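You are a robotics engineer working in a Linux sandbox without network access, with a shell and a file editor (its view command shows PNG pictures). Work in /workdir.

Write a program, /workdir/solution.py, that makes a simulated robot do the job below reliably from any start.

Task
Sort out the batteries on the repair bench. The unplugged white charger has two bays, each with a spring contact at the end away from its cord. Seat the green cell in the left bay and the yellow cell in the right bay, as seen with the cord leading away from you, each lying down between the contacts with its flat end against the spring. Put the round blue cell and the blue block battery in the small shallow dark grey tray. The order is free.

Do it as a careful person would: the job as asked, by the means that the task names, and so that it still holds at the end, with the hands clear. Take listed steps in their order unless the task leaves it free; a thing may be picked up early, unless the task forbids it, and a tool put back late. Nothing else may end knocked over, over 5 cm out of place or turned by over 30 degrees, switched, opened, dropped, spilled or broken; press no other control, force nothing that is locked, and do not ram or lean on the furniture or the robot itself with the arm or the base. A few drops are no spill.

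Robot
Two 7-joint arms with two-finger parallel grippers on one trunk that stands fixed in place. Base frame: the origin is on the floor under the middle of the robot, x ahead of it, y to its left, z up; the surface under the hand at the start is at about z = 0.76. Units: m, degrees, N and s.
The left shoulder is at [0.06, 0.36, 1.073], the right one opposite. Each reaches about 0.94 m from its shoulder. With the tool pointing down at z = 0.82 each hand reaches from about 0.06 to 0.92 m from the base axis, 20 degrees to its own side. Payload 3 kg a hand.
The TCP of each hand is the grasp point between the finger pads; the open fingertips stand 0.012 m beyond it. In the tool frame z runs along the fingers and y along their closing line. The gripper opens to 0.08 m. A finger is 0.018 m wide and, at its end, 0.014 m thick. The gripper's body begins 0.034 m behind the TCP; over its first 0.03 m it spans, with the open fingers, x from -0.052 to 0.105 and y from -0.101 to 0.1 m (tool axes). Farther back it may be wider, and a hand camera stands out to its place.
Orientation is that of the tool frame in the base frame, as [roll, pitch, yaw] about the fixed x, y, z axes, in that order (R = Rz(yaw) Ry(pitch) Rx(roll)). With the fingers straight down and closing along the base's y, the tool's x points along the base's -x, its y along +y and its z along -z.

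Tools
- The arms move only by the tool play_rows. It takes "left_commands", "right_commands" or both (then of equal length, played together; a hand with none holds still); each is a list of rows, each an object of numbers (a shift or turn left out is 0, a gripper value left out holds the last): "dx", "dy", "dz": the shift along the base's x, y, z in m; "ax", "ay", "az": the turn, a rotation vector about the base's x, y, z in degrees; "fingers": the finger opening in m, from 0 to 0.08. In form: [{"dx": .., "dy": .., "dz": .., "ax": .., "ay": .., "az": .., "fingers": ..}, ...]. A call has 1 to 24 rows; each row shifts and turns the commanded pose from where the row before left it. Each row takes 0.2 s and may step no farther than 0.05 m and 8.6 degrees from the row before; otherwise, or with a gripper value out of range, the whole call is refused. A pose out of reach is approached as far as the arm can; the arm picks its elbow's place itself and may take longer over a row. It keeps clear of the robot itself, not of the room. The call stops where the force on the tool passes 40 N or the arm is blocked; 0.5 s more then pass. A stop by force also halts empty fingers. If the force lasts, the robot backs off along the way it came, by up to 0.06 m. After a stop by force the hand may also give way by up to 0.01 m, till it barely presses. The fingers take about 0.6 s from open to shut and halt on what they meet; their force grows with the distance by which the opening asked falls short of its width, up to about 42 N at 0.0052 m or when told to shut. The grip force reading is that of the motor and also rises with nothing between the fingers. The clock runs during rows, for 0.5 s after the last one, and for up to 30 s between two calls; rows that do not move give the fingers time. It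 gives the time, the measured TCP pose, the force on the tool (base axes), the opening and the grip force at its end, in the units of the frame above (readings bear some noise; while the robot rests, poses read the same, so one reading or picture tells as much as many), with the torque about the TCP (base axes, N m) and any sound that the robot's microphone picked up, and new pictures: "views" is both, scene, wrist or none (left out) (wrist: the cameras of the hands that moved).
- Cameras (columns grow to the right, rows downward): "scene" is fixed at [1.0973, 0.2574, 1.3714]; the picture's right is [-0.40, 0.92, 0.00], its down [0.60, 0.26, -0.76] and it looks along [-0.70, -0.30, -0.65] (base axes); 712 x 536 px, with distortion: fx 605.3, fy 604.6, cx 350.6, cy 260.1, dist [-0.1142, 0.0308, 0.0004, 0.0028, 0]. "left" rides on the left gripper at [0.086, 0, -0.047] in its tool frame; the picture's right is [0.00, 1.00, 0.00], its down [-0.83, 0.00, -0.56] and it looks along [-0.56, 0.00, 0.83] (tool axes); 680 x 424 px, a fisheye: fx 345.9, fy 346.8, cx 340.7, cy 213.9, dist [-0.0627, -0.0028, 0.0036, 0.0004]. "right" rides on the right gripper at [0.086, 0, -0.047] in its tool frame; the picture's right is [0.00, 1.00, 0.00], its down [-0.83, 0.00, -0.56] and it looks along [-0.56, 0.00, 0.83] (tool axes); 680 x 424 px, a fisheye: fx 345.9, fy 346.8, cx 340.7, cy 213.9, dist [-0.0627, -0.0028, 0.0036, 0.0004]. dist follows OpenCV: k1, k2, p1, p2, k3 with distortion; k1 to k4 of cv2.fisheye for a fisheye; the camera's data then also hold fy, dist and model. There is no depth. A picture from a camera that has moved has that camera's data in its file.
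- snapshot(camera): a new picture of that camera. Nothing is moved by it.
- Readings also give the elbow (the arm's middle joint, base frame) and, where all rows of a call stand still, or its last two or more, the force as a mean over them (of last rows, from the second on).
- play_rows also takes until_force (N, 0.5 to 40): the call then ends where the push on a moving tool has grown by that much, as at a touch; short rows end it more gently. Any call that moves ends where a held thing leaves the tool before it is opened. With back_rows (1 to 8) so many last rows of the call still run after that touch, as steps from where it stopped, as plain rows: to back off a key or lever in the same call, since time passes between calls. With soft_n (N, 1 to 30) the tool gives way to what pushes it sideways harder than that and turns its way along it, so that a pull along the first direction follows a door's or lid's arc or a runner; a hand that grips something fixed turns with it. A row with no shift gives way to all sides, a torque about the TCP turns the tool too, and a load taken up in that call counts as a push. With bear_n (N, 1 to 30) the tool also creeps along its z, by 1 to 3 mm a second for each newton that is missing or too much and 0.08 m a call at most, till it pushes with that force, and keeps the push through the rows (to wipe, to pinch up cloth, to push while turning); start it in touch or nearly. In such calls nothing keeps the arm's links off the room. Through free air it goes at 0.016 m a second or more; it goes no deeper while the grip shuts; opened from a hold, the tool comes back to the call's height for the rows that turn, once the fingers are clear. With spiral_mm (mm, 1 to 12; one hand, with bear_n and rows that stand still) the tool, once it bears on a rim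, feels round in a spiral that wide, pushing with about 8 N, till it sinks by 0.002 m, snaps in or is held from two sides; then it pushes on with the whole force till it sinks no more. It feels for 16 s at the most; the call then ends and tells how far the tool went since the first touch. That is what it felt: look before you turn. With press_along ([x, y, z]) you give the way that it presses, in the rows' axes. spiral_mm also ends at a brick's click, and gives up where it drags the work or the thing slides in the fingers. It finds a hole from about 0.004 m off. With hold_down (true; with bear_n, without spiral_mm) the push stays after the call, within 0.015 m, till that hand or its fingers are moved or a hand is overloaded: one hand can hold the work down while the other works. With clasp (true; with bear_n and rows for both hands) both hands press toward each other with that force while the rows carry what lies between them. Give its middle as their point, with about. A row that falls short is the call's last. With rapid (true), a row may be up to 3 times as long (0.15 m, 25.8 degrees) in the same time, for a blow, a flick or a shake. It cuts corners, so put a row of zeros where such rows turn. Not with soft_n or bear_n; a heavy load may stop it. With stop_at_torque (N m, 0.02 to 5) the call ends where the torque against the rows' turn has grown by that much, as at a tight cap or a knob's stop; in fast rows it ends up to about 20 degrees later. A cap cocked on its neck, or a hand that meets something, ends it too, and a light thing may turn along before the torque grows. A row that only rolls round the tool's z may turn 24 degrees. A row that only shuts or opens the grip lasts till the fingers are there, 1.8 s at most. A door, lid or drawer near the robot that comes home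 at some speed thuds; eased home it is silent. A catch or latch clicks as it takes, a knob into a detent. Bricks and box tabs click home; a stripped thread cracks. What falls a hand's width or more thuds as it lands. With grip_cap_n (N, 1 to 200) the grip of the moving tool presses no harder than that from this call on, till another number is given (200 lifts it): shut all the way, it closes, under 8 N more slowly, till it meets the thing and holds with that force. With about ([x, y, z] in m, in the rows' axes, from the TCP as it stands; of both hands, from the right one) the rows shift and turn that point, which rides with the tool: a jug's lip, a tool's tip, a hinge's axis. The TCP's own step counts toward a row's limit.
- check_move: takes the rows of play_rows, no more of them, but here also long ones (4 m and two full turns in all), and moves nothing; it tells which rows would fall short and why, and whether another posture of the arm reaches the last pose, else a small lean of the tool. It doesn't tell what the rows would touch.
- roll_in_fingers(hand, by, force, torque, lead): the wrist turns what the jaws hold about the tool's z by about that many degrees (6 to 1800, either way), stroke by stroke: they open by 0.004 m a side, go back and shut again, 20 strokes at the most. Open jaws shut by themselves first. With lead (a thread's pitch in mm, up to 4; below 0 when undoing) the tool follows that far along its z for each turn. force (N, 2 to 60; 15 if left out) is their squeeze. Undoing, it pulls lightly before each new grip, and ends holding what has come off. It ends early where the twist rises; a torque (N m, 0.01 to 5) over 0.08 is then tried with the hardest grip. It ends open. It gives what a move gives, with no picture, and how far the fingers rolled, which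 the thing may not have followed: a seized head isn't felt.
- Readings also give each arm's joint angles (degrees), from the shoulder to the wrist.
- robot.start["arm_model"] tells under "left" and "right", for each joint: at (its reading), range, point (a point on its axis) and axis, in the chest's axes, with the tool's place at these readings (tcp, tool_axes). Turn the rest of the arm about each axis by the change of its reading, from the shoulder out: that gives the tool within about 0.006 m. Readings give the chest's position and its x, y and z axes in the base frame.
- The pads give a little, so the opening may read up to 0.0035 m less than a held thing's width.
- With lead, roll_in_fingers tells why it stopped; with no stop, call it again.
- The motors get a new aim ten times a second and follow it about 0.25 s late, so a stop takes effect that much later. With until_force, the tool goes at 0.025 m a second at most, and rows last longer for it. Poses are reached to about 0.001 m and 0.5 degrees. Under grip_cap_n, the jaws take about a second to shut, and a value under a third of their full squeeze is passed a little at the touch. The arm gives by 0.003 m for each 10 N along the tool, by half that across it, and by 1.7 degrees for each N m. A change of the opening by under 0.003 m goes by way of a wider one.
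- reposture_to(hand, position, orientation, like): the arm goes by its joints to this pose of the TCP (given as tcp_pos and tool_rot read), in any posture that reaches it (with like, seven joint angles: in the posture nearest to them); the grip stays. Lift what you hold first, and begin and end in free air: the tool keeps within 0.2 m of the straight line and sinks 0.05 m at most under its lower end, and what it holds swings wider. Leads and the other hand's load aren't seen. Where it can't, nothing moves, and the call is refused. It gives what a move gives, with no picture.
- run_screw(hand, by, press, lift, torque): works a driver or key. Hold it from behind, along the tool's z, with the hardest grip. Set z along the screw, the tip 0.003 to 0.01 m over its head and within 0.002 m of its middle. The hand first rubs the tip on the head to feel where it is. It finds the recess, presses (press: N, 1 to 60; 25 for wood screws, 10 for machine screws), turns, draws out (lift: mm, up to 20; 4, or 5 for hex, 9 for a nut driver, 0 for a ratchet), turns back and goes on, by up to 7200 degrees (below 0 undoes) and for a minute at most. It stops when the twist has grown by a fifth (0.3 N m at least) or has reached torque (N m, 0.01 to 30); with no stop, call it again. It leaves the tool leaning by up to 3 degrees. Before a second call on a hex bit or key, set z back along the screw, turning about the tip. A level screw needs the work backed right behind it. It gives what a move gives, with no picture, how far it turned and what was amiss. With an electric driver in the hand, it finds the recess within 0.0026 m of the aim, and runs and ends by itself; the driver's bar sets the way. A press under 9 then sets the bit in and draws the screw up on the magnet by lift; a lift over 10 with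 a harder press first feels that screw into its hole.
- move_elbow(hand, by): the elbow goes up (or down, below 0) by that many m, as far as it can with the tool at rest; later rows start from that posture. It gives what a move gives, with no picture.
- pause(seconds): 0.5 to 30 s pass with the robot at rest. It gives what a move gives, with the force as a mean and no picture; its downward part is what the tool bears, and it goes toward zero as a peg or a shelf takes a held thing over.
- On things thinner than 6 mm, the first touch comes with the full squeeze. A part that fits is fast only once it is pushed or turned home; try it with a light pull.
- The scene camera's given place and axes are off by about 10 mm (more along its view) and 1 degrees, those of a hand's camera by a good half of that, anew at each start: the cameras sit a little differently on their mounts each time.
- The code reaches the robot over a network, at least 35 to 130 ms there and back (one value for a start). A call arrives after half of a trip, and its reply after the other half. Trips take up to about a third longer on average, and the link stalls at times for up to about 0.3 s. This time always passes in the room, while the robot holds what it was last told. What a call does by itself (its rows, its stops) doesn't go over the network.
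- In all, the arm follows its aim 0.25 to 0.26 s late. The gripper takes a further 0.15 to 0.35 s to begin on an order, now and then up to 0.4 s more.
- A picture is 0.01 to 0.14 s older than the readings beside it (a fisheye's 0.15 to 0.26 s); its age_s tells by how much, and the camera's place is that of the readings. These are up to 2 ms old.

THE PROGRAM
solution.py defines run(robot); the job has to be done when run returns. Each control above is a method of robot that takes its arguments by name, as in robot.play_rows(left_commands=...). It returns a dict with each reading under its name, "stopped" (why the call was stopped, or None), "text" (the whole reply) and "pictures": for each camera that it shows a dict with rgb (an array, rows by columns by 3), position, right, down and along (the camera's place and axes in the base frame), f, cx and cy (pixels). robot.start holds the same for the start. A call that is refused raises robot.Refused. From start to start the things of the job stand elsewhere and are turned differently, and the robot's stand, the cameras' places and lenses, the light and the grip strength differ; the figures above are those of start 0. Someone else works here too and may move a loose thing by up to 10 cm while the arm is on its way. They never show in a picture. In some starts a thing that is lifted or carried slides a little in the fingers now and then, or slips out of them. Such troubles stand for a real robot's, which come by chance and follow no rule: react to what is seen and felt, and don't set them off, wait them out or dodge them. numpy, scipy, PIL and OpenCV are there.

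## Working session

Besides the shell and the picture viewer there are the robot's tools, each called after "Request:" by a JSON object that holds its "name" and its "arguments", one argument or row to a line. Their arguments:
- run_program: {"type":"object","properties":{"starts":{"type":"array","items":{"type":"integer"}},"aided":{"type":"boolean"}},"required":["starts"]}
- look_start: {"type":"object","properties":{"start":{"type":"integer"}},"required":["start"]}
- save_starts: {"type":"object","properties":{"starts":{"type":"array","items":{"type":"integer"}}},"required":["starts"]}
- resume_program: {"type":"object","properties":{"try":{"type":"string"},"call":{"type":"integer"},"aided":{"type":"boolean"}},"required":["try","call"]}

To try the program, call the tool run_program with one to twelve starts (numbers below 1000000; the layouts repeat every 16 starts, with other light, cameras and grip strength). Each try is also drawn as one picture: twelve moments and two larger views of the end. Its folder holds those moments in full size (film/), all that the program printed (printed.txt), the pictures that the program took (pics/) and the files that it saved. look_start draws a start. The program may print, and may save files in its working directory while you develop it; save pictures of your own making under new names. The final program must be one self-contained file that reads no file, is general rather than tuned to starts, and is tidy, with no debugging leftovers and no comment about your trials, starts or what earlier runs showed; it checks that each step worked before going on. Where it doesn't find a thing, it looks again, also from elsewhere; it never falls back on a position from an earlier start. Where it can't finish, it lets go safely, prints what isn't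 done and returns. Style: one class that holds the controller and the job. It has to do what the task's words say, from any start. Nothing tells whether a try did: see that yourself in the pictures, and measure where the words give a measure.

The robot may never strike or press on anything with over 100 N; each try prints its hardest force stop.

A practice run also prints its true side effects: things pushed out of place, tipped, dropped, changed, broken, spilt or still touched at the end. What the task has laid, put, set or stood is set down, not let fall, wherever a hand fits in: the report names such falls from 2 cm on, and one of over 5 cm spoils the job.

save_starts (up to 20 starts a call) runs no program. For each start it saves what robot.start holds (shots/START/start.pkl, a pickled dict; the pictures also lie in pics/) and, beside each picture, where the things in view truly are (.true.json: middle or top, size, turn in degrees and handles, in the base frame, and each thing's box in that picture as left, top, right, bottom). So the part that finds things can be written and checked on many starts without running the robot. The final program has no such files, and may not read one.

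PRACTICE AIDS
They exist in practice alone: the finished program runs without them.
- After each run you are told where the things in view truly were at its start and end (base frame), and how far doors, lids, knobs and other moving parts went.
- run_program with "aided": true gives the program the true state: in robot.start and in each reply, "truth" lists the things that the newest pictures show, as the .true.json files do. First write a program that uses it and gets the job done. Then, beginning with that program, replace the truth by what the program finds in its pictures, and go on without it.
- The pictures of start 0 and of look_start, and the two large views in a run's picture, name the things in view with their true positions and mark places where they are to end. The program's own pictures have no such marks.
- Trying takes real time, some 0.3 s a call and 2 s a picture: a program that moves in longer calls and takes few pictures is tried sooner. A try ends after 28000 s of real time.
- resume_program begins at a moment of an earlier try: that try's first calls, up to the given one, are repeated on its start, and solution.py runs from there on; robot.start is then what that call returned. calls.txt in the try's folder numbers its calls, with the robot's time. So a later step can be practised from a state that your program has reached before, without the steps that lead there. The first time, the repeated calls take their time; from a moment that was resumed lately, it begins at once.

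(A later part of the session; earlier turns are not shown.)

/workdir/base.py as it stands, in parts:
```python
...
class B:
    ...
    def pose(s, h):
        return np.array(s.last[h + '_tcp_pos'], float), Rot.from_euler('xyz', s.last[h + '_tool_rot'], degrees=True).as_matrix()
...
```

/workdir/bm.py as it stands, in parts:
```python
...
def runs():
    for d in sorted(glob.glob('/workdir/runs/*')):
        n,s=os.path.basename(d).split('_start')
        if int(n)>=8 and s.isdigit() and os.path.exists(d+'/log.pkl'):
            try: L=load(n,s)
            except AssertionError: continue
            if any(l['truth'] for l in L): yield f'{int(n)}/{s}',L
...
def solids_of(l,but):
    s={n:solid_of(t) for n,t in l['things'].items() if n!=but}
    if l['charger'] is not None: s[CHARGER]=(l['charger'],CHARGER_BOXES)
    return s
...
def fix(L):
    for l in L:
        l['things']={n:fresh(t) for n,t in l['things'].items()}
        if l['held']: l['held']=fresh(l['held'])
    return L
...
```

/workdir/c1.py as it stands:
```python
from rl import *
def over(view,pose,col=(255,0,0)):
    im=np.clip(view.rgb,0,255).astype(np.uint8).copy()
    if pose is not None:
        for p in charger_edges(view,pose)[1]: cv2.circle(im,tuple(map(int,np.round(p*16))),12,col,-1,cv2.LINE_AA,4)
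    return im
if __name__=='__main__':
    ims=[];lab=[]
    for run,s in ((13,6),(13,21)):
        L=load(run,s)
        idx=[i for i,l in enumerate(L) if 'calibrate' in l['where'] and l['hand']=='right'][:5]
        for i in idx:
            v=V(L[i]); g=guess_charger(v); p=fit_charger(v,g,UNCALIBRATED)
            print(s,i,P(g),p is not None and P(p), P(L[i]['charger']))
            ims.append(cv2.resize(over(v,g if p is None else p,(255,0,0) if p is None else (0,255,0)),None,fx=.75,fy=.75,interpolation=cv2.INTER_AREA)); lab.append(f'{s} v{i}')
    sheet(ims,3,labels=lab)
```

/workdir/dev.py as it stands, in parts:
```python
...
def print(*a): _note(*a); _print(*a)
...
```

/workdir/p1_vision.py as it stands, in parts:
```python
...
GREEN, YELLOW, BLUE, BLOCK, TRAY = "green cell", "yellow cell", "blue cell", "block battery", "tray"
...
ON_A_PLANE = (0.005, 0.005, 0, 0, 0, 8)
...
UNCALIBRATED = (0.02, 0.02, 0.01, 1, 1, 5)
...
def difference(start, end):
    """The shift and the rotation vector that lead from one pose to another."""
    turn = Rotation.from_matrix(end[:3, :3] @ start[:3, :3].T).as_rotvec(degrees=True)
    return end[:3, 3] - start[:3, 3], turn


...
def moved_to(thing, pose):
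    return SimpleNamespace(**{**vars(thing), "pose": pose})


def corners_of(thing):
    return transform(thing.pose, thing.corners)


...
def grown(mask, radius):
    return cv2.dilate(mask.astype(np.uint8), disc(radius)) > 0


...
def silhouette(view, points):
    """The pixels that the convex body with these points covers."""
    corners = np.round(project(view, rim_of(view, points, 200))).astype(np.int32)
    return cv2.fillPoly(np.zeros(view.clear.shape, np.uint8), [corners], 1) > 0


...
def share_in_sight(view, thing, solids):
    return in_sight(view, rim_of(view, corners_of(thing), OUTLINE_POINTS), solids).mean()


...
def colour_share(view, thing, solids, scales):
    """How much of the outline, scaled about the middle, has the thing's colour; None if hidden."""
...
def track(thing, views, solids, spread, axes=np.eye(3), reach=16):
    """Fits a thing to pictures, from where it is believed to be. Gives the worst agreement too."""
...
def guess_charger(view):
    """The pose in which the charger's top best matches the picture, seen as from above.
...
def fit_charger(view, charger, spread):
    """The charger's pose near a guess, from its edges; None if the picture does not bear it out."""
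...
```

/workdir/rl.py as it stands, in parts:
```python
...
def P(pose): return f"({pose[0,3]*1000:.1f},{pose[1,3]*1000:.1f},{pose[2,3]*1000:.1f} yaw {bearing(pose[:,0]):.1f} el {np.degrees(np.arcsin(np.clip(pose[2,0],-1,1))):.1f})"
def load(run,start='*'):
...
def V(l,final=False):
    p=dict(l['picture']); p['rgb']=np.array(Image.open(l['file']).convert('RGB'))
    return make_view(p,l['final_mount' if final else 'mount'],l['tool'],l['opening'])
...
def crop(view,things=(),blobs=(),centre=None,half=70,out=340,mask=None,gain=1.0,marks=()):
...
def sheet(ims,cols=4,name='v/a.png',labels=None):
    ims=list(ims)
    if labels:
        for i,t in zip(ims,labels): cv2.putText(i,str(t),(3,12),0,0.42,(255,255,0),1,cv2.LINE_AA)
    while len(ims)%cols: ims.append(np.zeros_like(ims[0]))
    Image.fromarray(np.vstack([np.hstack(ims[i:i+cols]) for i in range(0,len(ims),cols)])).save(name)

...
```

Request:
{"name": "run_program", "arguments": {
  "starts": [6,21,11,13],
  "aided": true
}}

```text
start 6: the program ran to its end; ended at 1313 s after 691 calls; force stops 0; side effects: cell was dropped, not set down; picture: runs/014_start6/film.png
truly, at the start (base frame, m): rechargeable cell middle [0.648, 0.163, 0.767], turned -54.0 degrees; left charger bay top [0.708, -0.025, 0.786], turned -90.0 degrees; rechargeable cell middle [0.645, -0.177, 0.767], turned -156.0 degrees; right charger bay top [0.708, -0.075, 0.786], turned -90.0 degrees; rechargeable cell middle [0.562, -0.163, 0.767], turned -38.0 degrees; cell tray top [0.555, 0.028, 0.764], turned -86.0 degrees; block battery middle [0.771, 0.171, 0.784], turned -159.0 degrees; right spring contact middle [0.683, -0.075, 0.793], slid to -0.0 (shut 0.0, open 0.005); left spring contact middle [0.683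, -0.025, 0.793], slid to -0.0 (shut 0.0, open 0.005); battery charger middle [0.73, -0.05, 0.779], turned -90.0 degrees; lesson disc middle [0.845, -0.395, 0.761], turned -50.0 degrees; music disc middle [0.9, -0.265, 0.761], turned -90.0 degrees; cell tray middle [0.555, 0.028, 0.766], turned -86.0 degrees; open pedal shell middle [0.84, 0.345, 0.778], turned -114.0 degrees; pedal circuit board middle [0.865, 0.2, 0.77], turned -86.0 degrees; pliers middle [0.724, 0.525, 0.768], turned -62.0 degrees
truly, at the end (base frame, m): rechargeable cell middle [0.71, -0.026, 0.793], turned 90.0 degrees; left charger bay top [0.709, -0.025, 0.786], turned -90.0 degrees; rechargeable cell middle [0.71, -0.074, 0.793], turned 90.0 degrees; right charger bay top [0.71, -0.075, 0.786], turned -90.0 degrees; rechargeable cell middle [0.552, -0.004, 0.771], turned 106.0 degrees; cell tray top [0.552, 0.028, 0.764], turned -85.0 degrees; block battery middle [0.556, 0.045, 0.777], turned -24.0 degrees
truly, parts that move: right spring contact slides from 0 (shut) to 5 (open) mm: -0 at the start, -0 to 2.1 on the way, 2 at the end; left spring contact slides from 0 (shut) to 5 (open) mm: -0 at the start, -0 to 2 on the way, 1.9 at the end; disc player play key slides from 0 (shut) to 2 (open) mm: -0 at the start, -0 to -0 on the way, -0 at the end; heat knob turns from 0 (shut) to 270 (open) degrees: 0 at the start, 0 to 0 on the way, 0 at the end; soldering station switch turns from -12 (shut) to 12 (open) degrees: -12 at the start, -12 to -12 on the way, -12 at the end; disc player lid turns from 0 (shut) to 95 (open) degrees: -0 at the start, -0 to -0 on the way, -0 at the end
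The blue cell: it slipped out of the fingers.
The blue cell: the hand cannot get at it.
The blue cell: the hand cannot get at it.
The blue cell: the hand cannot get at it.
The blue cell: the hand cannot get at it.
The blue cell: the hand cannot get at it.
The blue cell: the hand cannot get at it.
The block battery: it slipped out of the fingers.
The green cell: it slipped out of the fingers.
The yellow cell: it slipped out of the fingers.
The yellow cell: it is no longer where it was.
The blue cell: the hand cannot get at it.
The blue cell: the hand cannot get at it.
The blue cell: the hand cannot get at it.
The blue cell: the hand cannot get at it.
The blue cell: the hand cannot get at it.
The blue cell: the hand cannot get at it.
The blue cell: the hand cannot get at it.
The blue cell: the hand cannot get at it.
The blue cell: the hand cannot get at it.
The blue cell: the hand cannot get at it.
The blue cell: the hand cannot get at it.
The blue cell: the hand cannot get at it.
The blue cell: it found no way there; nothing moved.
The blue cell: the hand cannot get at it.
The blue cell: the hand cannot get at it.
The blue cell: it found no way there; nothing moved.
The blue cell: the hand cannot get at it.
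The blue cell: the hand cannot get at it.
The blue cell: the hand cannot get at it.
The blue cell: the hand cannot get at it.
The blue cell: the hand cannot get at it.
Not done: blue cell.
views 132 calls 689 real 1440 {'play_rows': 1045, 'snapshot': 166, 'check_move': 16, 'reposture_to': 47}

start 21: the program ran to its end; ended at 8590 s after 4720 calls; force stops 0; side effects: none; picture: runs/014_start21/film.png
truly, at the start (base frame, m): rechargeable cell middle [0.743, 0.175, 0.767], turned 107.0 degrees; left charger bay top [0.808, 0.075, 0.786], turned -90.0 degrees; rechargeable cell middle [0.76, -0.08, 0.767], turned -90.0 degrees; right charger bay top [0.808, 0.025, 0.786], turned -90.0 degrees; rechargeable cell middle [0.692, -0.063, 0.767], turned -174.0 degrees; cell tray top [0.574, 0.216, 0.764], turned -172.0 degrees; block battery middle [0.731, 0.281, 0.784], turned 40.0 degrees; cell tray middle [0.574, 0.216, 0.766], turned -172.0 degrees; right spring contact middle [0.783, 0.025, 0.793], slid to -0.0 (shut 0.0, open 0.005); left spring contact middle [0.783, 0.075, 0.793], slid to -0.0 (shut 0.0, open 0.005); battery charger middle [0.83, 0.05, 0.779], turned -90.0 degrees; tool drawer middle [0.63, 0.385, 0.623], slid to 0.0 (shut 0.0, open 0.32); lead drawer middle [0.63, -0.285, 0.623], slid to 0.0 (shut 0.0, open 0.32)
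truly, at the end (base frame, m): rechargeable cell middle [0.809, 0.074, 0.793], turned -90.0 degrees; left charger bay top [0.809, 0.075, 0.786], turned -90.0 degrees; rechargeable cell middle [0.809, 0.026, 0.793], turned -90.0 degrees; right charger bay top [0.809, 0.025, 0.786], turned -90.0 degrees; rechargeable cell middle [0.546, 0.218, 0.789], turned -174.0 degrees; cell tray top [0.574, 0.216, 0.764], turned -172.0 degrees; block battery middle [0.59, 0.217, 0.777], turned -79.0 degrees
truly, parts that move: right spring contact slides from 0 (shut) to 5 (open) mm: -0 at the start, -0 to 2.1 on the way, 2 at the end; left spring contact slides from 0 (shut) to 5 (open) mm: -0 at the start, -0 to 2.2 on the way, 1.9 at the end; tool drawer slides from 0 (shut) to 320 (open) mm: 0 at the start, 0 to 0 on the way, 0 at the end; lead drawer slides from 0 (shut) to 320 (open) mm: 0 at the start, 0 to 0 on the way, 0 at the end; soldering station switch turns from -12 (shut) to 12 (open) degrees: -12 at the start, -12 to -12 on the way, -12 at the end; heat knob turns from 0 (shut) to 270 (open) degrees: 0 at the start, 0 to 0 on the way, 0 at the end; disc player stop key slides from 0 (shut) to 2 (open) mm: -0 at the start, -0 to -0 on the way, -0 at the end; disc player play key slides from 0 (shut) to 2 (open) mm: -0 at the start, -0 to -0 on the way, -0 at the end
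The blue cell: it slipped out of the fingers.
The blue cell: the blue cell is not to be seen.
The blue cell: the blue cell is not to be seen.
The blue cell: the blue cell is not to be seen.
The blue cell: the blue cell is not to be seen.
The blue cell: the blue cell is not to be seen.
The blue cell: the blue cell is not to be seen.
The block battery: it slipped out of the fingers.
The green cell: it slipped out of the fingers.
The yellow cell: it slipped out of the fingers.
The blue cell: the blue cell is not to be seen.
The blue cell: the blue cell is not to be seen.
The blue cell: the blue cell is not to be seen.
The blue cell: the blue cell is not to be seen.
The blue cell: the blue cell is not to be seen.
The blue cell: it found no way there; nothing moved.
The blue cell: the blue cell is not to be seen.
The blue cell: the blue cell is not to be seen.
The blue cell: the blue cell is not to be seen.
The blue cell: the blue cell is not to be seen.
The blue cell: the blue cell is not to be seen.
The blue cell: the blue cell is not to be seen.
The blue cell: the blue cell is not to be seen.
The blue cell: the blue cell is not to be seen.
The blue cell: the blue cell is not to be seen.
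The blue cell: the blue cell is not to be seen.
The blue cell: the blue cell is not to be seen.
The blue cell: the blue cell is not to be seen.
The blue cell: the blue cell is not to be seen.
The blue cell: the blue cell is not to be seen.
The blue cell: the blue cell is not to be seen.
Not done: blue cell.
views 1240 calls 4719 real 8091 {'play_rows': 6033, 'snapshot': 1294, 'check_move': 12, 'reposture_to': 150}

start 11: the program ran to its end; ended at 5762 s after 3262 calls; force stops 0; side effects: pedal battery on the floor; pedal battery was dropped, not set down; picture: runs/014_start11/film.png
truly, at the start (base frame, m): rechargeable cell middle [0.718, 0.099, 0.767], turned -20.0 degrees; left charger bay top [0.758, -0.025, 0.786], turned -90.0 degrees; rechargeable cell middle [0.71, -0.18, 0.767], turned -90.0 degrees; right charger bay top [0.758, -0.075, 0.786], turned -90.0 degrees; rechargeable cell middle [0.64, -0.165, 0.767], turned 62.0 degrees; cell tray top [0.439, -0.059, 0.764], turned 119.0 degrees; block battery middle [0.496, 0.065, 0.784], turned 18.0 degrees; cell tray middle [0.439, -0.059, 0.766], turned 119.0 degrees; left spring contact middle [0.733, -0.025, 0.793], slid to -0.0 (shut 0.0, open 0.005); right spring contact middle [0.733, -0.075, 0.793], slid to -0.0 (shut 0.0, open 0.005); battery charger middle [0.78, -0.05, 0.779], turned -90.0 degrees; tool drawer middle [0.58, 0.285, 0.623], slid to 0.0 (shut 0.0, open 0.32); pedal circuit board middle [0.915, 0.2, 0.77], turned -86.0 degrees
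truly, at the end (base frame, m): rechargeable cell middle [0.757, -0.024, 0.793], turned -90.0 degrees; left charger bay top [0.757, -0.025, 0.786], turned -90.0 degrees; rechargeable cell middle [0.757, -0.075, 0.793], turned 90.0 degrees; right charger bay top [0.757, -0.075, 0.786], turned -90.0 degrees; rechargeable cell middle [0.446, -0.073, 0.771], turned -62.0 degrees; cell tray top [0.44, -0.059, 0.764], turned 118.0 degrees; block battery middle [0.272, -0.194, 0.009], turned 10.0 degrees
truly, parts that move: left spring contact slides from 0 (shut) to 5 (open) mm: -0 at the start, -0 to 2.3 on the way, 1.9 at the end; right spring contact slides from 0 (shut) to 5 (open) mm: -0 at the start, -0 to 2 on the way, 2 at the end; tool drawer slides from 0 (shut) to 320 (open) mm: 0 at the start, 0 to 0 on the way, 0 at the end; heat knob turns from 0 (shut) to 270 (open) degrees: 0 at the start, 0 to 0 on the way, 0 at the end; soldering station switch turns from -12 (shut) to 12 (open) degrees: -12 at the start, -12 to -12 on the way, -12 at the end; lead drawer slides from 0 (shut) to 320 (open) mm: 0 at the start, 0 to 0 on the way, 0 at the end; disc player play key slides from 0 (shut) to 2 (open) mm: -0 at the start, -0 to -0 on the way, -0 at the end; disc player stop key slides from 0 (shut) to 2 (open) mm: -0 at the start, -0 to -0 on the way, -0 at the end
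The blue cell: it slipped out of the fingers.
The blue cell: the tray is no longer where it was.
While making room: it slipped out of the fingers.
The block battery: it slipped out of the fingers.
The block battery: the block battery is not to be seen.
The block battery: the block battery is not to be seen.
The block battery: the block battery is not to be seen.
The block battery: the block battery is not to be seen.
The block battery: the block battery is not to be seen.
The block battery: the block battery is not to be seen.
The green cell: it slipped out of the fingers.
The green cell: there is no place to put it.
While making room: there is no place to put it.
The yellow cell: it is no longer where it was.
The yellow cell: it slipped out of the fingers.
The block battery: the block battery is not to be seen.
The block battery: the block battery is not to be seen.
The block battery: the block battery is not to be seen.
The block battery: the block battery is not to be seen.
The block battery: the block battery is not to be seen.
The block battery: the block battery is not to be seen.
The block battery: the block battery is not to be seen.
The block battery: the block battery is not to be seen.
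The block battery: the block battery is not to be seen.
The block battery: the block battery is not to be seen.
The block battery: the block battery is not to be seen.
The block battery: the block battery is not to be seen.
The block battery: the block battery is not to be seen.
The block battery: the block battery is not to be seen.
The block battery: the block battery is not to be seen.
The block battery: the block battery is not to be seen.
The block battery: the block battery is not to be seen.
The block battery: the block battery is not to be seen.
The block battery: the block battery is not to be seen.
The block battery: the block battery is not to be seen.
The block battery: the block battery is not to be seen.
Not done: block battery.
views 854 calls 3262 real 5532 {'play_rows': 4228, 'snapshot': 945, 'check_move': 21, 'reposture_to': 80}

start 13: the program ran to its end; ended at 1406 s after 738 calls; force stops 0; side effects: none; picture: runs/014_start13/film.png
truly, at the start (base frame, m): rechargeable cell middle [0.659, 0.243, 0.767], turned -150.0 degrees; left charger bay top [0.708, 0.025, 0.786], turned -90.0 degrees; rechargeable cell middle [0.665, -0.109, 0.767], turned -92.0 degrees; right charger bay top [0.708, -0.025, 0.786], turned -90.0 degrees; rechargeable cell middle [0.582, -0.112, 0.767], turned 41.0 degrees; cell tray top [0.408, 0.183, 0.764], turned 109.0 degrees; block battery middle [0.518, 0.299, 0.784], turned -21.0 degrees; right spring contact middle [0.683, -0.025, 0.793], slid to -0.0 (shut 0.0, open 0.005); cell tray middle [0.408, 0.183, 0.766], turned 109.0 degrees; open pedal shell middle [0.84, 0.395, 0.778], turned -114.0 degrees; pliers middle [0.724, 0.576, 0.768], turned -62.0 degrees; left spring contact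 middle [0.683, 0.025, 0.793], slid to -0.0 (shut 0.0, open 0.005); pedal circuit board middle [0.865, 0.25, 0.77], turned -86.0 degrees; tool drawer middle [0.53, 0.335, 0.623], slid to 0.0 (shut 0.0, open 0.32); battery charger middle [0.73, 0.0, 0.779], turned -90.0 degrees; solder reel middle [0.965, 0.375, 0.774], turned -70.0 degrees
truly, at the end (base frame, m): rechargeable cell middle [0.712, 0.026, 0.793], turned 89.0 degrees; left charger bay top [0.712, 0.026, 0.786], turned -91.0 degrees; rechargeable cell middle [0.711, -0.023, 0.793], turned -91.0 degrees; right charger bay top [0.711, -0.024, 0.786], turned -91.0 degrees; rechargeable cell middle [0.419, 0.158, 0.771], turned 109.0 degrees; cell tray top [0.409, 0.183, 0.764], turned 108.0 degrees; block battery middle [0.404, 0.198, 0.777], turned -170.0 degrees; cell tray middle [0.409, 0.183, 0.766], turned 108.0 degrees
truly, parts that move: right spring contact slides from 0 (shut) to 5 (open) mm: -0 at the start, -0 to 2.1 on the way, 2 at the end; left spring contact slides from 0 (shut) to 5 (open) mm: -0 at the start, -0 to 2.2 on the way, 1.9 at the end; tool drawer slides from 0 (shut) to 320 (open) mm: 0 at the start, 0 to 0 on the way, 0 at the end; lead drawer slides from 0 (shut) to 320 (open) mm: 0 at the start, 0 to 0 on the way, 0 at the end; soldering station switch turns from -12 (shut) to 12 (open) degrees: -12 at the start, -12 to -12 on the way, -12 at the end; disc player lid turns from 0 (shut) to 95 (open) degrees: -0 at the start, -0 to -0 on the way, -0 at the end; cleaning cupboard door turns from 0 (shut) to 100 (open) degrees: 0 at the start, 0 to 0 on the way, 0 at the end; heat knob turns from 0 (shut) to 270 (open) degrees: 0 at the start, 0 to 0 on the way, 0 at the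 end
The blue cell: it slipped out of the fingers.
The blue cell: the hand cannot get at it.
The blue cell: the hand cannot get at it.
The blue cell: the hand cannot get at it.
The blue cell: the hand cannot get at it.
The blue cell: the hand cannot get at it.
The blue cell: the hand cannot get at it.
The block battery: it slipped out of the fingers.
The block battery: it is no longer where it was.
The block battery: it slipped out of the fingers.
The green cell: it slipped out of the fingers.
The yellow cell: it slipped out of the fingers.
The blue cell: the hand cannot get at it.
The blue cell: the hand cannot get at it.
The blue cell: the hand cannot get at it.
The blue cell: the hand cannot get at it.
The blue cell: the hand cannot get at it.
The blue cell: the hand cannot get at it.
The blue cell: the hand cannot get at it.
The blue cell: the hand cannot get at it.
The blue cell: the hand cannot get at it.
The blue cell: the hand cannot get at it.
The blue cell: the hand cannot get at it.
The blue cell: the hand cannot get at it.
The blue cell: the hand cannot get at it.
The blue cell: the hand cannot get at it.
The blue cell: the hand cannot get at it.
The blue cell: the hand cannot get at it.
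The blue cell: the hand cannot get at it.
The blue cell: the hand cannot get at it.
The blue cell: the hand cannot get at it.
The blue cell: the hand cannot get at it.
The blue cell: the hand cannot get at it.
Not done: blue cell.
views 139 calls 738 real 1576 {'play_rows': 1172, 'snapshot': 163, 'check_move': 13, 'reposture_to': 64}
```

```bash
cd /workdir; for s in 6 21 13; do echo == $s; grep -v "^The blue cell: the hand" runs/014_start$s/log.txt | cut -c1-170 | head -12; done; echo == 11; grep -v "is not to be seen" runs/014_start11/log.txt | grep -v "inspect block battery FAILED" | cut -c1-200 | head -75
```

```text
== 6
  [38s v5 c20 r] mount [ -3.6   0.7 -10. ] [-0.73  0.57 -0.34] charger (707.5,-49.5,786.0 yaw 0.1 el 0.0)
  [49s v7 c26 r] inspect tray (554.7,28.6,766.0 yaw 94.7 el 0.0) 0.94 votes 0.0 q 36 28 2
  [66s v9 c34 r] inspect blue cell (561.6,-163.0,767.0 yaw 52.1 el 0.0) 0.97 votes 0.0 q -4 18 22
  [66s v9 c35 r] grasp cost 0.31 open 0.034 grip (0.0,0.0,6.1 yaw 180.0 el 0.0)
  [85s v11 c49 r]   held (-0.2,0.0,6.3 yaw 180.0 el -0.1) -> (-0.1,0.6,6.3 yaw -179.5 el -0.0) ag 0.98 
  [90s v11 c51 r] DROP blue cell (548.0,19.8,831.8 yaw 4.7 el 0.0)
The blue cell: it slipped out of the fingers.
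  [106s v13 c63 r] inspect blue cell (553.7,-4.0,771.0 yaw 16.4 el 0.0) 0.96 votes 0.0 q -4 46 45
  [142s v18 c81 l] mount [0.5 2.5 7.8] [ 0.13 -0.15 -0.26] charger (707.5,-49.7,786.0 yaw 0.1 el 0.0)
  [154s v20 c88 l] inspect blue cell (553.4,-4.0,771.0 yaw 15.8 el 0.0) 0.95 votes 0.0 q 31 27 8
  [183s v22 c99 r] inspect blue cell (553.5,-4.0,771.0 yaw 15.8 el 0.0) 0.94 votes 0.0 q 4 39 34
  [207s v24 c109 l] inspect blue cell (553.5,-4.0,771.0 yaw 15.8 el 0.0) 0.99 votes 0.0 q -3 41 40
== 21
  [39s v5 c21 l] mount [-6.7  2.1 -4.9] [0.17 0.18 0.12] charger (807.5,49.3,786.0 yaw 0.2 el 0.0)
  [51s v7 c28 l] inspect tray (573.8,215.0,766.0 yaw 8.6 el 0.0) 0.91 votes 0.0 q 2 17 14
  [79s v12 c44 r] mount [-2.7  0.5 -9.7] [-0.23 -0.01 -0.15] charger (807.2,49.4,786.0 yaw -0.0 el 0.0)
  [91s v14 c51 r] inspect blue cell (691.4,-63.2,767.0 yaw 96.2 el 0.0) 1.00 votes 0.0 q 38 45 -12
  [91s v14 c52 r] grasp cost 0.31 open 0.034 grip (-0.0,0.0,6.1 yaw 180.0 el 0.0)
  [112s v16 c65 r]   held (0.1,0.0,5.7 yaw -180.0 el -0.4) -> (0.1,0.4,6.0 yaw -180.0 el -0.4) ag 1.00 
  [117s v16 c67 r] DROP blue cell (542.1,225.4,832.3 yaw 98.2 el 0.1)
The blue cell: it slipped out of the fingers.
  [140s v18 c79 l] inspect blue cell FAILED(542.0,225.4,767.0 yaw 98.2 el 0.0) q 41 19 -21
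  [161s v22 c92 l] inspect blue cell FAILED(562.7,224.3,767.0 yaw 15.7 el 0.0) q -4 23 16
  [191s v25 c106 l] inspect blue cell FAILED(516.9,210.8,767.0 yaw 15.7 el 0.0) q -48 38 62
  [221s v28 c121 l] inspect blue cell FAILED(526.3,212.2,767.0 yaw 23.6 el 0.0) q -19 21 32
== 13
  [42s v7 c26 r] mount [ 0.6  1.6 -5.4] [-0.27 -0.33  0.03] charger (707.4,0.6,786.0 yaw -0.0 el 0.0)
  [53s v9 c32 r] inspect tray (407.8,184.0,766.0 yaw 108.6 el 0.0) 0.92 votes 0.0 q 55 30 2
  [64s v11 c39 r] inspect blue cell (582.2,-111.7,767.0 yaw 130.9 el 0.0) 1.00 votes 0.0 q -5 30 27
  [64s v11 c40 r] grasp cost 0.31 open 0.034 grip (0.0,-0.0,6.1 yaw 180.0 el 0.0)
  [82s v13 c54 r]   held (0.0,0.0,6.2 yaw 180.0 el -0.3) -> (0.3,-0.5,6.3 yaw -179.9 el -0.7) ag 0.95 
  [87s v13 c56 r] DROP blue cell (419.4,159.1,832.4 yaw -161.6 el 0.1)
The blue cell: it slipped out of the fingers.
  [104s v15 c68 r] inspect blue cell (419.2,158.9,771.0 yaw 19.2 el 0.0) 0.98 votes 0.0 q 48 29 10
  [135s v20 c85 l] mount [ 5.5  1.7 -4.2] [0.18 0.49 0.03] charger (707.2,0.6,786.0 yaw 0.1 el 0.0)
  [147s v22 c92 l] inspect blue cell (419.0,158.8,771.0 yaw 18.7 el 0.0) 0.98 votes 0.0 q -4 2 36
  [169s v24 c101 r] inspect blue cell (419.4,158.7,771.0 yaw 19.0 el 0.0) 0.98 votes 0.0 q 18 44 40
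  [193s v26 c111 l] inspect blue cell (419.2,158.6,771.0 yaw 18.6 el 0.0) 0.99 votes 0.0 q -33 14 54
== 11
  [123s v20 c72 l] mount [3.  1.6 4.5] [ 0.23 -0.39  0.29] charger (756.8,-49.9,786.0 yaw 0.0 el 0.0)
  [135s v22 c79 l] inspect tray (437.3,-59.2,766.0 yaw 118.5 el 0.0) 0.89 votes 0.0 q 28 20 19
  [162s v27 c95 r] mount [-2.2  1.8 -4.1] [0.35 0.22 0.14] charger (756.7,-49.8,786.0 yaw 0.0 el 0.0)
  [174s v29 c102 r] inspect blue cell (639.7,-165.2,767.0 yaw 152.2 el 0.0) 1.00 votes 0.0 q 2 28 20
  [174s v29 c103 r] grasp cost 0.31 open 0.034 grip (0.0,-0.0,6.1 yaw -0.0 el 0.0)
  [192s v31 c115 r]   held (-0.4,0.0,5.4 yaw -0.0 el 0.0) -> (-0.0,-0.1,5.6 yaw 0.0 el 0.3) ag 1.00 
  [196s v31 c117 r] DROP blue cell (442.1,-62.6,832.1 yaw -151.7 el 0.2)
The blue cell: it slipped out of the fingers.
  [213s v33 c129 r] inspect blue cell (441.2,-62.0,771.0 yaw -151.4 el 0.0) 0.99 votes 0.0 q -26 38 61
  [213s v33 c130 r] grasp cost 0.31 open 0.034 grip (-0.0,0.0,6.1 yaw 180.0 el 0.0)
  [230s v35 c142 r]   held (0.3,0.0,6.3 yaw 180.0 el -0.1) -> (0.7,-1.0,6.9 yaw 179.8 el -0.6) ag 0.94 
  [234s v36 c147 r]   held (0.7,-1.0,6.9 yaw 179.8 el -0.6) -> (0.8,-0.4,6.5 yaw -180.0 el -1.0) ag 0.95 
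The blue cell: the tray is no longer where it was.
  [235s v36 c149 r]   route bench (580.0,0.0,767.0 yaw 0.3 el 0.0)
   c 150 STOP stopped in row 24 (right hand): the held thing left the tool; the commanded pose is now the measured one
While making room: it slipped out of the fingers.
  [314s v48 c195 r] inspect tray (437.6,-58.7,766.0 yaw 118.3 el 0.0) 0.94 votes 0.0 q 30 9 8
  [331s v50 c202 r] inspect blue cell (528.3,-27.0,767.0 yaw 79.1 el 0.0) 0.96 votes 0.0 q 10 24 22
  [331s v50 c203 r] grasp cost 0.31 open 0.034 grip (0.0,0.0,6.1 yaw -180.0 el 0.0)
  [350s v52 c217 r]   held (0.1,0.0,6.1 yaw -180.0 el 0.1) -> (0.6,0.9,6.1 yaw 179.7 el 0.1) ag 0.95 
  [355s v53 c222 r]   held (0.6,0.9,6.1 yaw 179.7 el 0.1) -> (1.7,0.9,7.9 yaw 179.3 el 0.4) ag 0.99 
  [361s v53 c225 r] release (444.8,-72.2,771.2 yaw 28.3 el -0.0) F [0.7, 0.8, -0.9] 
  [375s v55 c235 r] inspect blue cell (445.7,-72.0,771.0 yaw 27.8 el 0.0) 0.97 votes 0.0 q -8 24 42
  [387s v57 c242 r] inspect block battery (494.6,65.0,782.5 yaw 18.9 el 0.0) 0.95 votes 0.0 q 38 23 7
  [387s v57 c243 r] grasp cost 0.47 open 0.037 grip (0.0,-0.0,10.5 yaw -180.0 el 0.0)
  [404s v59 c257 r]   held (-0.7,0.0,10.9 yaw -180.0 el 0.1) -> (-0.8,0.4,11.8 yaw -179.7 el -0.1) ag 0.95 
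   c 259 STOP stopped in row 12 (right hand): the held thing left the tool; the commanded pose is now the measured one
The block battery: it slipped out of the fingers.
  [1484s v221 c855 l] inspect green cell (716.9,98.6,767.0 yaw 69.9 el 0.0) 0.96 votes 1.2 q 2 45 20
  [1484s v221 c856 l] grasp cost 1.61 open 0.034 grip (-0.1,0.0,9.8 yaw -0.0 el 26.0)
  [1502s v223 c870 l]   held (-0.5,0.0,9.9 yaw -0.0 el 26.0) -> (-0.8,-0.5,9.7 yaw 0.1 el 26.1) ag 0.96 votes 1.23
  [1506s v223 c872 l] DROP green cell (738.8,2.1,837.4 yaw 0.5 el -17.3)
The green cell: it slipped out of the fingers.
  [1523s v225 c884 l] inspect green cell FAILED(738.5,1.5,767.0 yaw 0.1 el 0.0) q 29 49 1
  [1533s v227 c890 l] inspect green cell FAILED(732.9,31.5,767.0 yaw 122.5 el 0.0) q 8 65 35
  [1550s v229 c897 l] inspect green cell FAILED(726.2,23.5,767.0 yaw 100.9 el 0.0) q 11 49 17
  [1565s v232 c906 l] inspect green cell FAILED(723.2,23.3,767.0 yaw 93.7 el 0.0) q 35 55 -9
  [1584s v235 c916 r] inspect green cell (721.9,28.9,776.6 yaw 92.0 el -25.1) 0.82 votes 1.0 q -1 62 44
  [1584s v235 c917 r] grasp cost 3.36 open 0.034 grip (0.1,0.0,9.6 yaw 180.0 el 24.0)
  [1602s v237 c930 r]   held (-0.2,0.0,10.4 yaw -180.0 el 23.8) -> (-4.3,1.0,8.7 yaw 179.8 el 28.7) ag 0.96 votes 0.40
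The green cell: there is no place to put it.
While making room: there is no place to put it.
  [1612s v237 c933 r] release (720.1,33.1,778.2 yaw 91.1 el -30.0) F [0.3, 0.2, -0.2] (-36.3,82.7,-7.8 yaw 91.1 el -30.0)
  [1634s v239 c944 l] inspect green cell (720.5,31.1,778.2 yaw -89.2 el 33.1) 0.93 votes 1.0 q 54 57 -40
  [1634s v239 c945 l] grasp cost 0.35 open 0.034 grip (-0.1,-0.0,11.0 yaw -180.0 el -34.0)
  [1656s v241 c958 l]   held (0.3,0.0,10.7 yaw 180.0 el -34.3) -> (-0.1,-0.5,10.9 yaw 179.6 el -34.6) ag 0.96 votes 1.00
  [1656s v241 c959 l]   route bench (540.0,0.0,767.0 yaw 0.0 el 0.0)
  [1656s v241 c960 l]   route bench (540.0,0.0,767.0 yaw 0.0 el 0.0)
  [1662s v242 c963 l]   held (-0.1,-0.5,10.9 yaw 179.6 el -34.6) -> (0.3,0.4,10.8 yaw -180.0 el -34.4) ag 0.97 votes 1.00
  [1662s v242 c964 l]   route bench (540.0,0.0,767.0 yaw 0.0 el 0.0)
  [1669s v242 c966 l] release (540.2,0.6,767.5 yaw 0.2 el -0.1) F [0.0, 0.6, -0.3] (-216.2,50.0,-18.5 yaw 0.1 el -0.1)
  [1696s v244 c979 r] inspect green cell (539.8,0.5,767.0 yaw -0.0 el 0.0) 0.97 votes 2.0 q 4 37 32
  [1696s v244 c980 r] grasp cost 1.21 open 0.034 grip (-0.0,0.0,8.8 yaw -0.0 el 18.0)
  [1714s v246 c992 r]   held (-0.4,0.0,9.1 yaw 0.0 el 17.5) -> (-0.3,-0.4,8.7 yaw -0.4 el 17.5) ag 0.97 votes 3.00
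  [1719s v247 c997 r]   held (-0.3,-0.4,8.7 yaw -0.4 el 17.5) -> (0.8,-0.5,9.7 yaw -0.1 el 17.8) ag 0.96 votes 3.30
  [1726s v247 c1001 r]   feel 10 False left [-0.   0.7 -0.4] [-0.1, -1.6, 1.2]
  [1727s v248 c1003 r]   held (0.8,-0.5,9.7 yaw -0.1 el 17.8) -> (0.9,-0.4,9.0 yaw -0.4 el 17.3) ag 0.91 votes 4.25
  [1727s v248 c1003 r] release (756.8,-24.2,797.2 yaw 0.2 el 0.5) F [0.5, -0.9, 1.2] (0.8,25.4,11.2 yaw -0.1 el 0.5)
  [1739s v248 c1011 r]   feel 12 True left [0.4 0.3 8.3] [-0.1, 0.2, 0.9]
  [1739s v248 c1011 r] pressed tip z 800.2 F [-0.1, 0.2, 0.9]
  [1751s v250 c1019 r] inspect green cell (756.6,-24.1,793.0 yaw 0.4 el 0.0) 0.99 votes 0.0 q 28 48 -1
  [1762s v252 c1026 r] inspect yellow cell (708.7,-179.8,767.0 yaw 0.1 el 0.0) 0.92 votes 2.0 q -9 49 30
  [1762s v252 c1027 r] grasp cost 1.21 open 0.034 grip (-0.0,0.0,8.8 yaw -0.0 el 18.0)
The yellow cell: it is no longer where it was.
  [1783s v255 c1041 r] inspect yellow cell (740.4,-258.9,767.0 yaw 4.5 el 0.0) 0.85 votes 2.0 q 10 35 -1
  [1783s v255 c1042 r] grasp cost 1.21 open 0.034 grip (-0.0,0.0,8.8 yaw -0.0 el 18.0)
  [1805s v257 c1055 r]   held (-0.3,0.0,9.5 yaw 0.0 el 18.2) -> (0.2,-0.5,10.9 yaw -0.5 el 18.1) ag 0.97 votes 3.00
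  [1808s v257 c1057 r] DROP yellow cell (752.8,-88.8,839.0 yaw 0.4 el -16.8)
The yellow cell: it slipped out of the fingers.
  [1825s v259 c1069 r] inspect yellow cell FAILED(752.7,-88.6,767.0 yaw -0.1 el 0.0) q 22 44 1
  [1884s v269 c1105 r] inspect yellow cell (625.3,-545.1,767.0 yaw -16.3 el 0.0) 0.99 votes 2.0 q -29 33 12
  [1884s v269 c1106 r] grasp cost 1.21 open 0.034 grip (-0.0,0.0,8.8 yaw -0.0 el 18.0)
  [1902s v271 c1120 r]   held (0.6,0.0,8.5 yaw -0.0 el 17.8) -> (0.6,-0.1,8.6 yaw -0.1 el 17.7) ag 1.00 votes 3.00
  [1911s v272 c1126 r]   held (0.6,-0.1,8.6 yaw -0.1 el 17.7) -> (1.2,-0.3,8.9 yaw 0.1 el 18.0) ag 0.91 votes 4.00
  [1918s v272 c1130 r]   feel 10 False left [-1.1  0.   0.4] [0.5, -0.2, 1.0]
```

```bash
cd /workdir && sed -n 255,266p runs/014_start11/calls.txt | cut -c1-260; cat > h1.py <<'E'
from rl import *
from c1 import over as ov
L=load(14,11); ims=[];lab=[]
for i in (0,1,2,3,4,15):
    v=V(L[i]); g=guess_charger(v); p=fit_charger(v,g,UNCALIBRATED); print(i,P(g),p is not None and P(p))
    ims.append(ov(v,g if p is None else p)); lab.append(i)
for i in (59,60,61):
    ims.append(ov(V(L[i]),None)); lab.append(i); print(i,P(L[i]['tool']),[(t['name'],t.get('centre')) for t in L[i]['truth'] if 'block' in t['name']])
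sheet([cv2.resize(i,None,fx=.75,fy=.75,interpolation=cv2.INTER_AREA) for i in ims],3,labels=lab)
E
python h1.py
```

```text
255 403.4 s play_rows
256 404.2 s play_rows
257 404.3 s snapshot
258 404.7 s check_move
259 408.5 s play_rows
260 409.7 s play_rows
261 410.5 s play_rows
262 412.3 s play_rows
263 413.9 s play_rows
264 414.7 s play_rows
265 414.8 s snapshot
266 420.6 s play_rows
0 (764.8,-47.7,777.0 yaw 0.0 el 0.0) (758.9,-49.0,783.1 yaw 0.1 el 0.4)
1 (763.3,-46.8,777.0 yaw 0.0 el 0.0) (759.1,-49.1,782.8 yaw -0.0 el 0.4)
2 (414.4,-56.6,768.0 yaw -90.0 el 0.0) False
3 (756.1,-51.0,786.0 yaw 0.0 el 0.0) (754.8,-51.0,789.1 yaw 0.6 el 0.4)
4 (428.0,-60.8,768.0 yaw -90.0 el 0.0) False
15 (757.1,-46.2,786.0 yaw 0.0 el 0.0) (755.0,-44.8,790.2 yaw 0.7 el 0.1)
59 (494.1,64.9,828.5 yaw -162.0 el -0.1) [('block battery', [0.496, 0.065, 0.819])]
60 (389.3,-62.6,856.8 yaw -151.7 el -0.3) [('block battery', [0.272, -0.194, 0.009])]
61 (452.3,-30.7,857.6 yaw 28.1 el 0.2) [('block battery', [0.272, -0.194, 0.009])]
```

View /workdir/v/a.png

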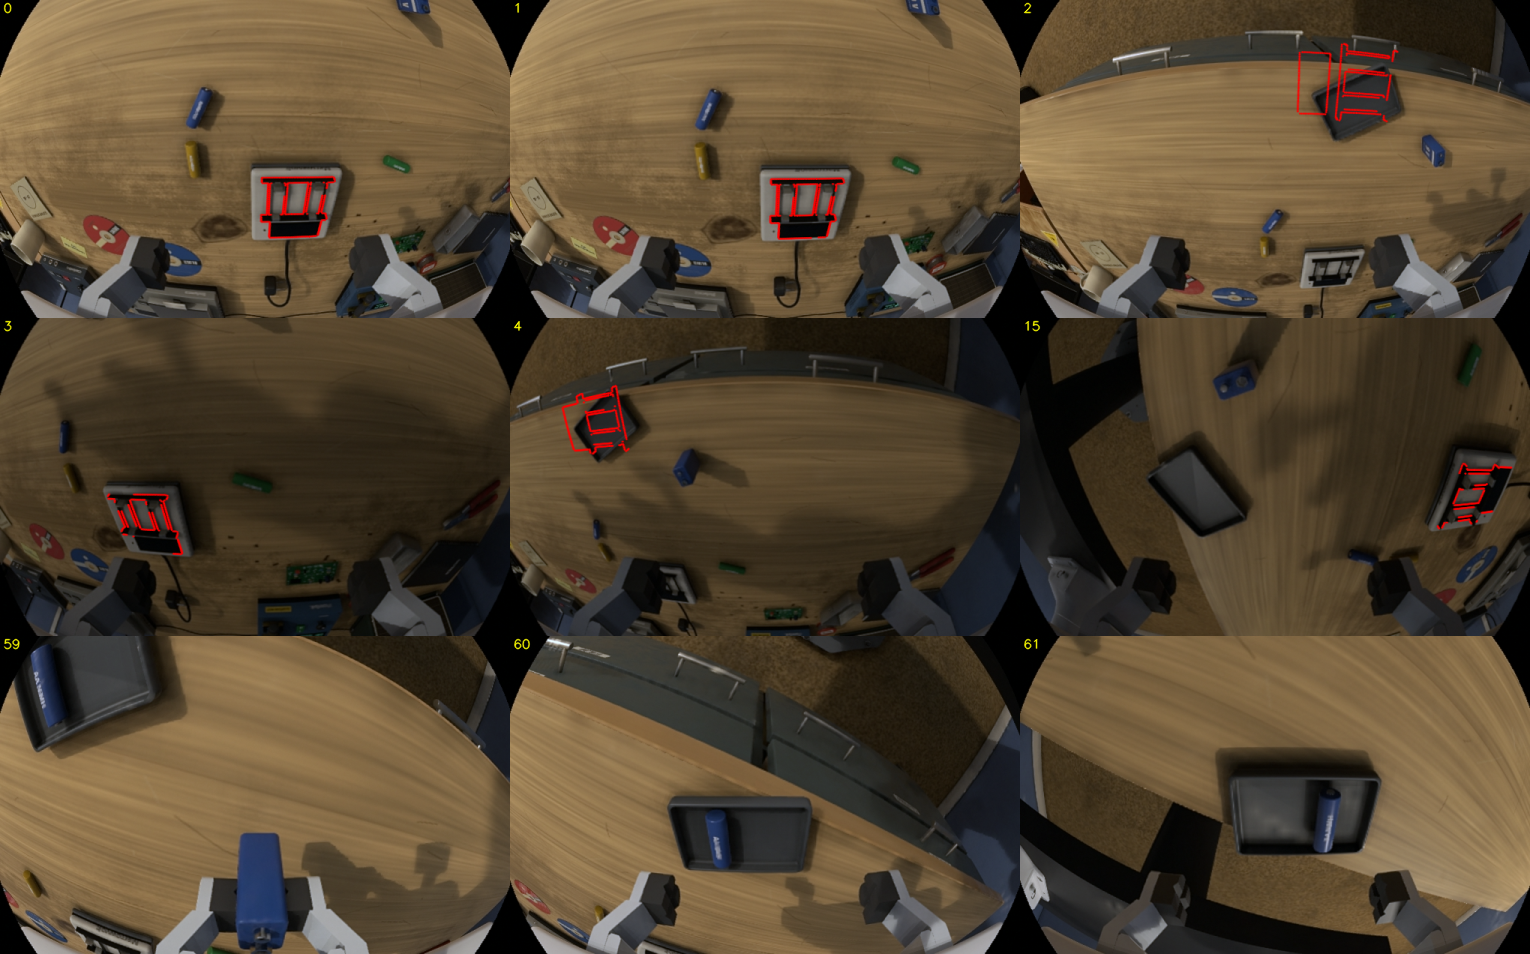

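```bash
cd /workdir && cat > h2.py <<'E'
from bm import *
ims=[];lab=[]
for tag,L in runs():
    if int(tag.split('/')[0])<11: continue
    fix(L)
    for i,l in enumerate(L):
        if l['held'] and l['held'].name in (BLUE,BLOCK) and 'deliver' in l['where'] and TRAY in l['things'] and norm(l['things'][TRAY].pose[:2,3]-l['tool'][:2,3])<0.06:
            v=V(l); c=moved_to(l['held'],l['tool']@l['held'].pose)
            v.clear &= ~grown(silhouette(v,corners_of(c)),6)
            t=l['things'][TRAY]; s=solids_of(l,TRAY); sc,now=track(t,[v],s,ON_A_PLANE,reach=8)
            print(tag,i,'trust %.2f score %.2f share %.2f'%(t.trust,sc,share_in_sight(v,t,s)),np.round(difference(t.pose,now.pose)[0][:2]*1000,1),'in %.2f out %.2f'%(colour_share(v,now,s,(.5,.7,.85)),colour_share(v,now,s,(1.35,))))
            if sc<0.78: ims.append(crop(v,[now],half=170,out=400,mask=v.masks['grey'])); lab.append(f'{tag} {i}')
sheet(ims[:8],4,labels=lab)
E
python h2.py | tail -30
```

```text
11/12 16 trust 0.96 score 0.91 share 0.92 [2.8 0.1] in 1.00 out 0.06
11/12 28 trust 0.96 score 0.92 share 0.90 [0.3 0.4] in 0.90 out 0.04
11/12 45 trust 0.93 score 0.89 share 0.90 [-0.6 -1.1] in 0.90 out 0.03
11/2 10 trust 0.62 score 0.55 share 0.93 [2.4 1. ] in 0.93 out 0.00
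11/2 11 trust 0.82 score 0.98 share 0.94 [0.2 0.1] in 1.00 out 0.00
11/2 37 trust 0.82 score 0.90 share 0.91 [-1.8 -0.2] in 0.90 out 0.00
11/3 14 trust 0.93 score 0.87 share 1.00 [-0.7  1.2] in 1.00 out 0.01
11/3 21 trust 0.93 score 0.90 share 0.96 [0.1 1.8] in 0.90 out 0.01
11/8 17 trust 0.93 score 0.87 share 0.94 [-0.4 -0.6] in 1.00 out 0.00
11/8 70 trust 0.93 score 0.95 share 0.91 [0.2 0.8] in 0.91 out 0.00
12/10 14 trust 0.92 score 0.94 share 0.92 [-1.1 -0.1] in 1.00 out 0.02
12/10 26 trust 0.92 score 0.93 share 0.90 [-0.2 -0. ] in 0.91 out 0.01
12/14 24 trust 0.86 score 0.93 share 0.92 [0.5 1. ] in 1.00 out 0.03
12/14 39 trust 0.86 score 0.93 share 0.91 [-2.1 -0.3] in 0.85 out 0.00
12/24 21 trust 0.89 score 0.79 share 0.97 [-0.8 -0.9] in 1.00 out 0.00
12/24 28 trust 0.89 score 0.80 share 1.00 [0.6 0.9] in 0.89 out 0.00
12/4 14 trust 0.90 score 0.97 share 1.00 [ 0.1 -0.4] in 1.00 out 0.01
12/4 26 trust 0.90 score 0.94 share 0.92 [0.3 0.3] in 0.89 out 0.00
13/9 29 trust 0.96 score 0.79 share 0.57 [-0.1 -0.8] in 0.78 out 0.20
14/11 36 trust 0.89 score 0.78 share 0.91 [-3.9 -2.1] in 0.98 out 0.10
14/11 53 trust 0.94 score 0.92 share 0.93 [ 1. -0.] in 1.00 out 0.11
14/13 45 trust 0.92 score 0.96 share 0.88 [ 0.6 -0.1] in 0.74 out 0.02
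14/21 326 trust 0.67 score 0.92 share 0.87 [ 0.3 -0.4] in 0.90 out 0.03
14/6 37 trust 0.94 score 0.91 share 0.73 [-2.2 -0.2] in 0.98 out 0.00
```

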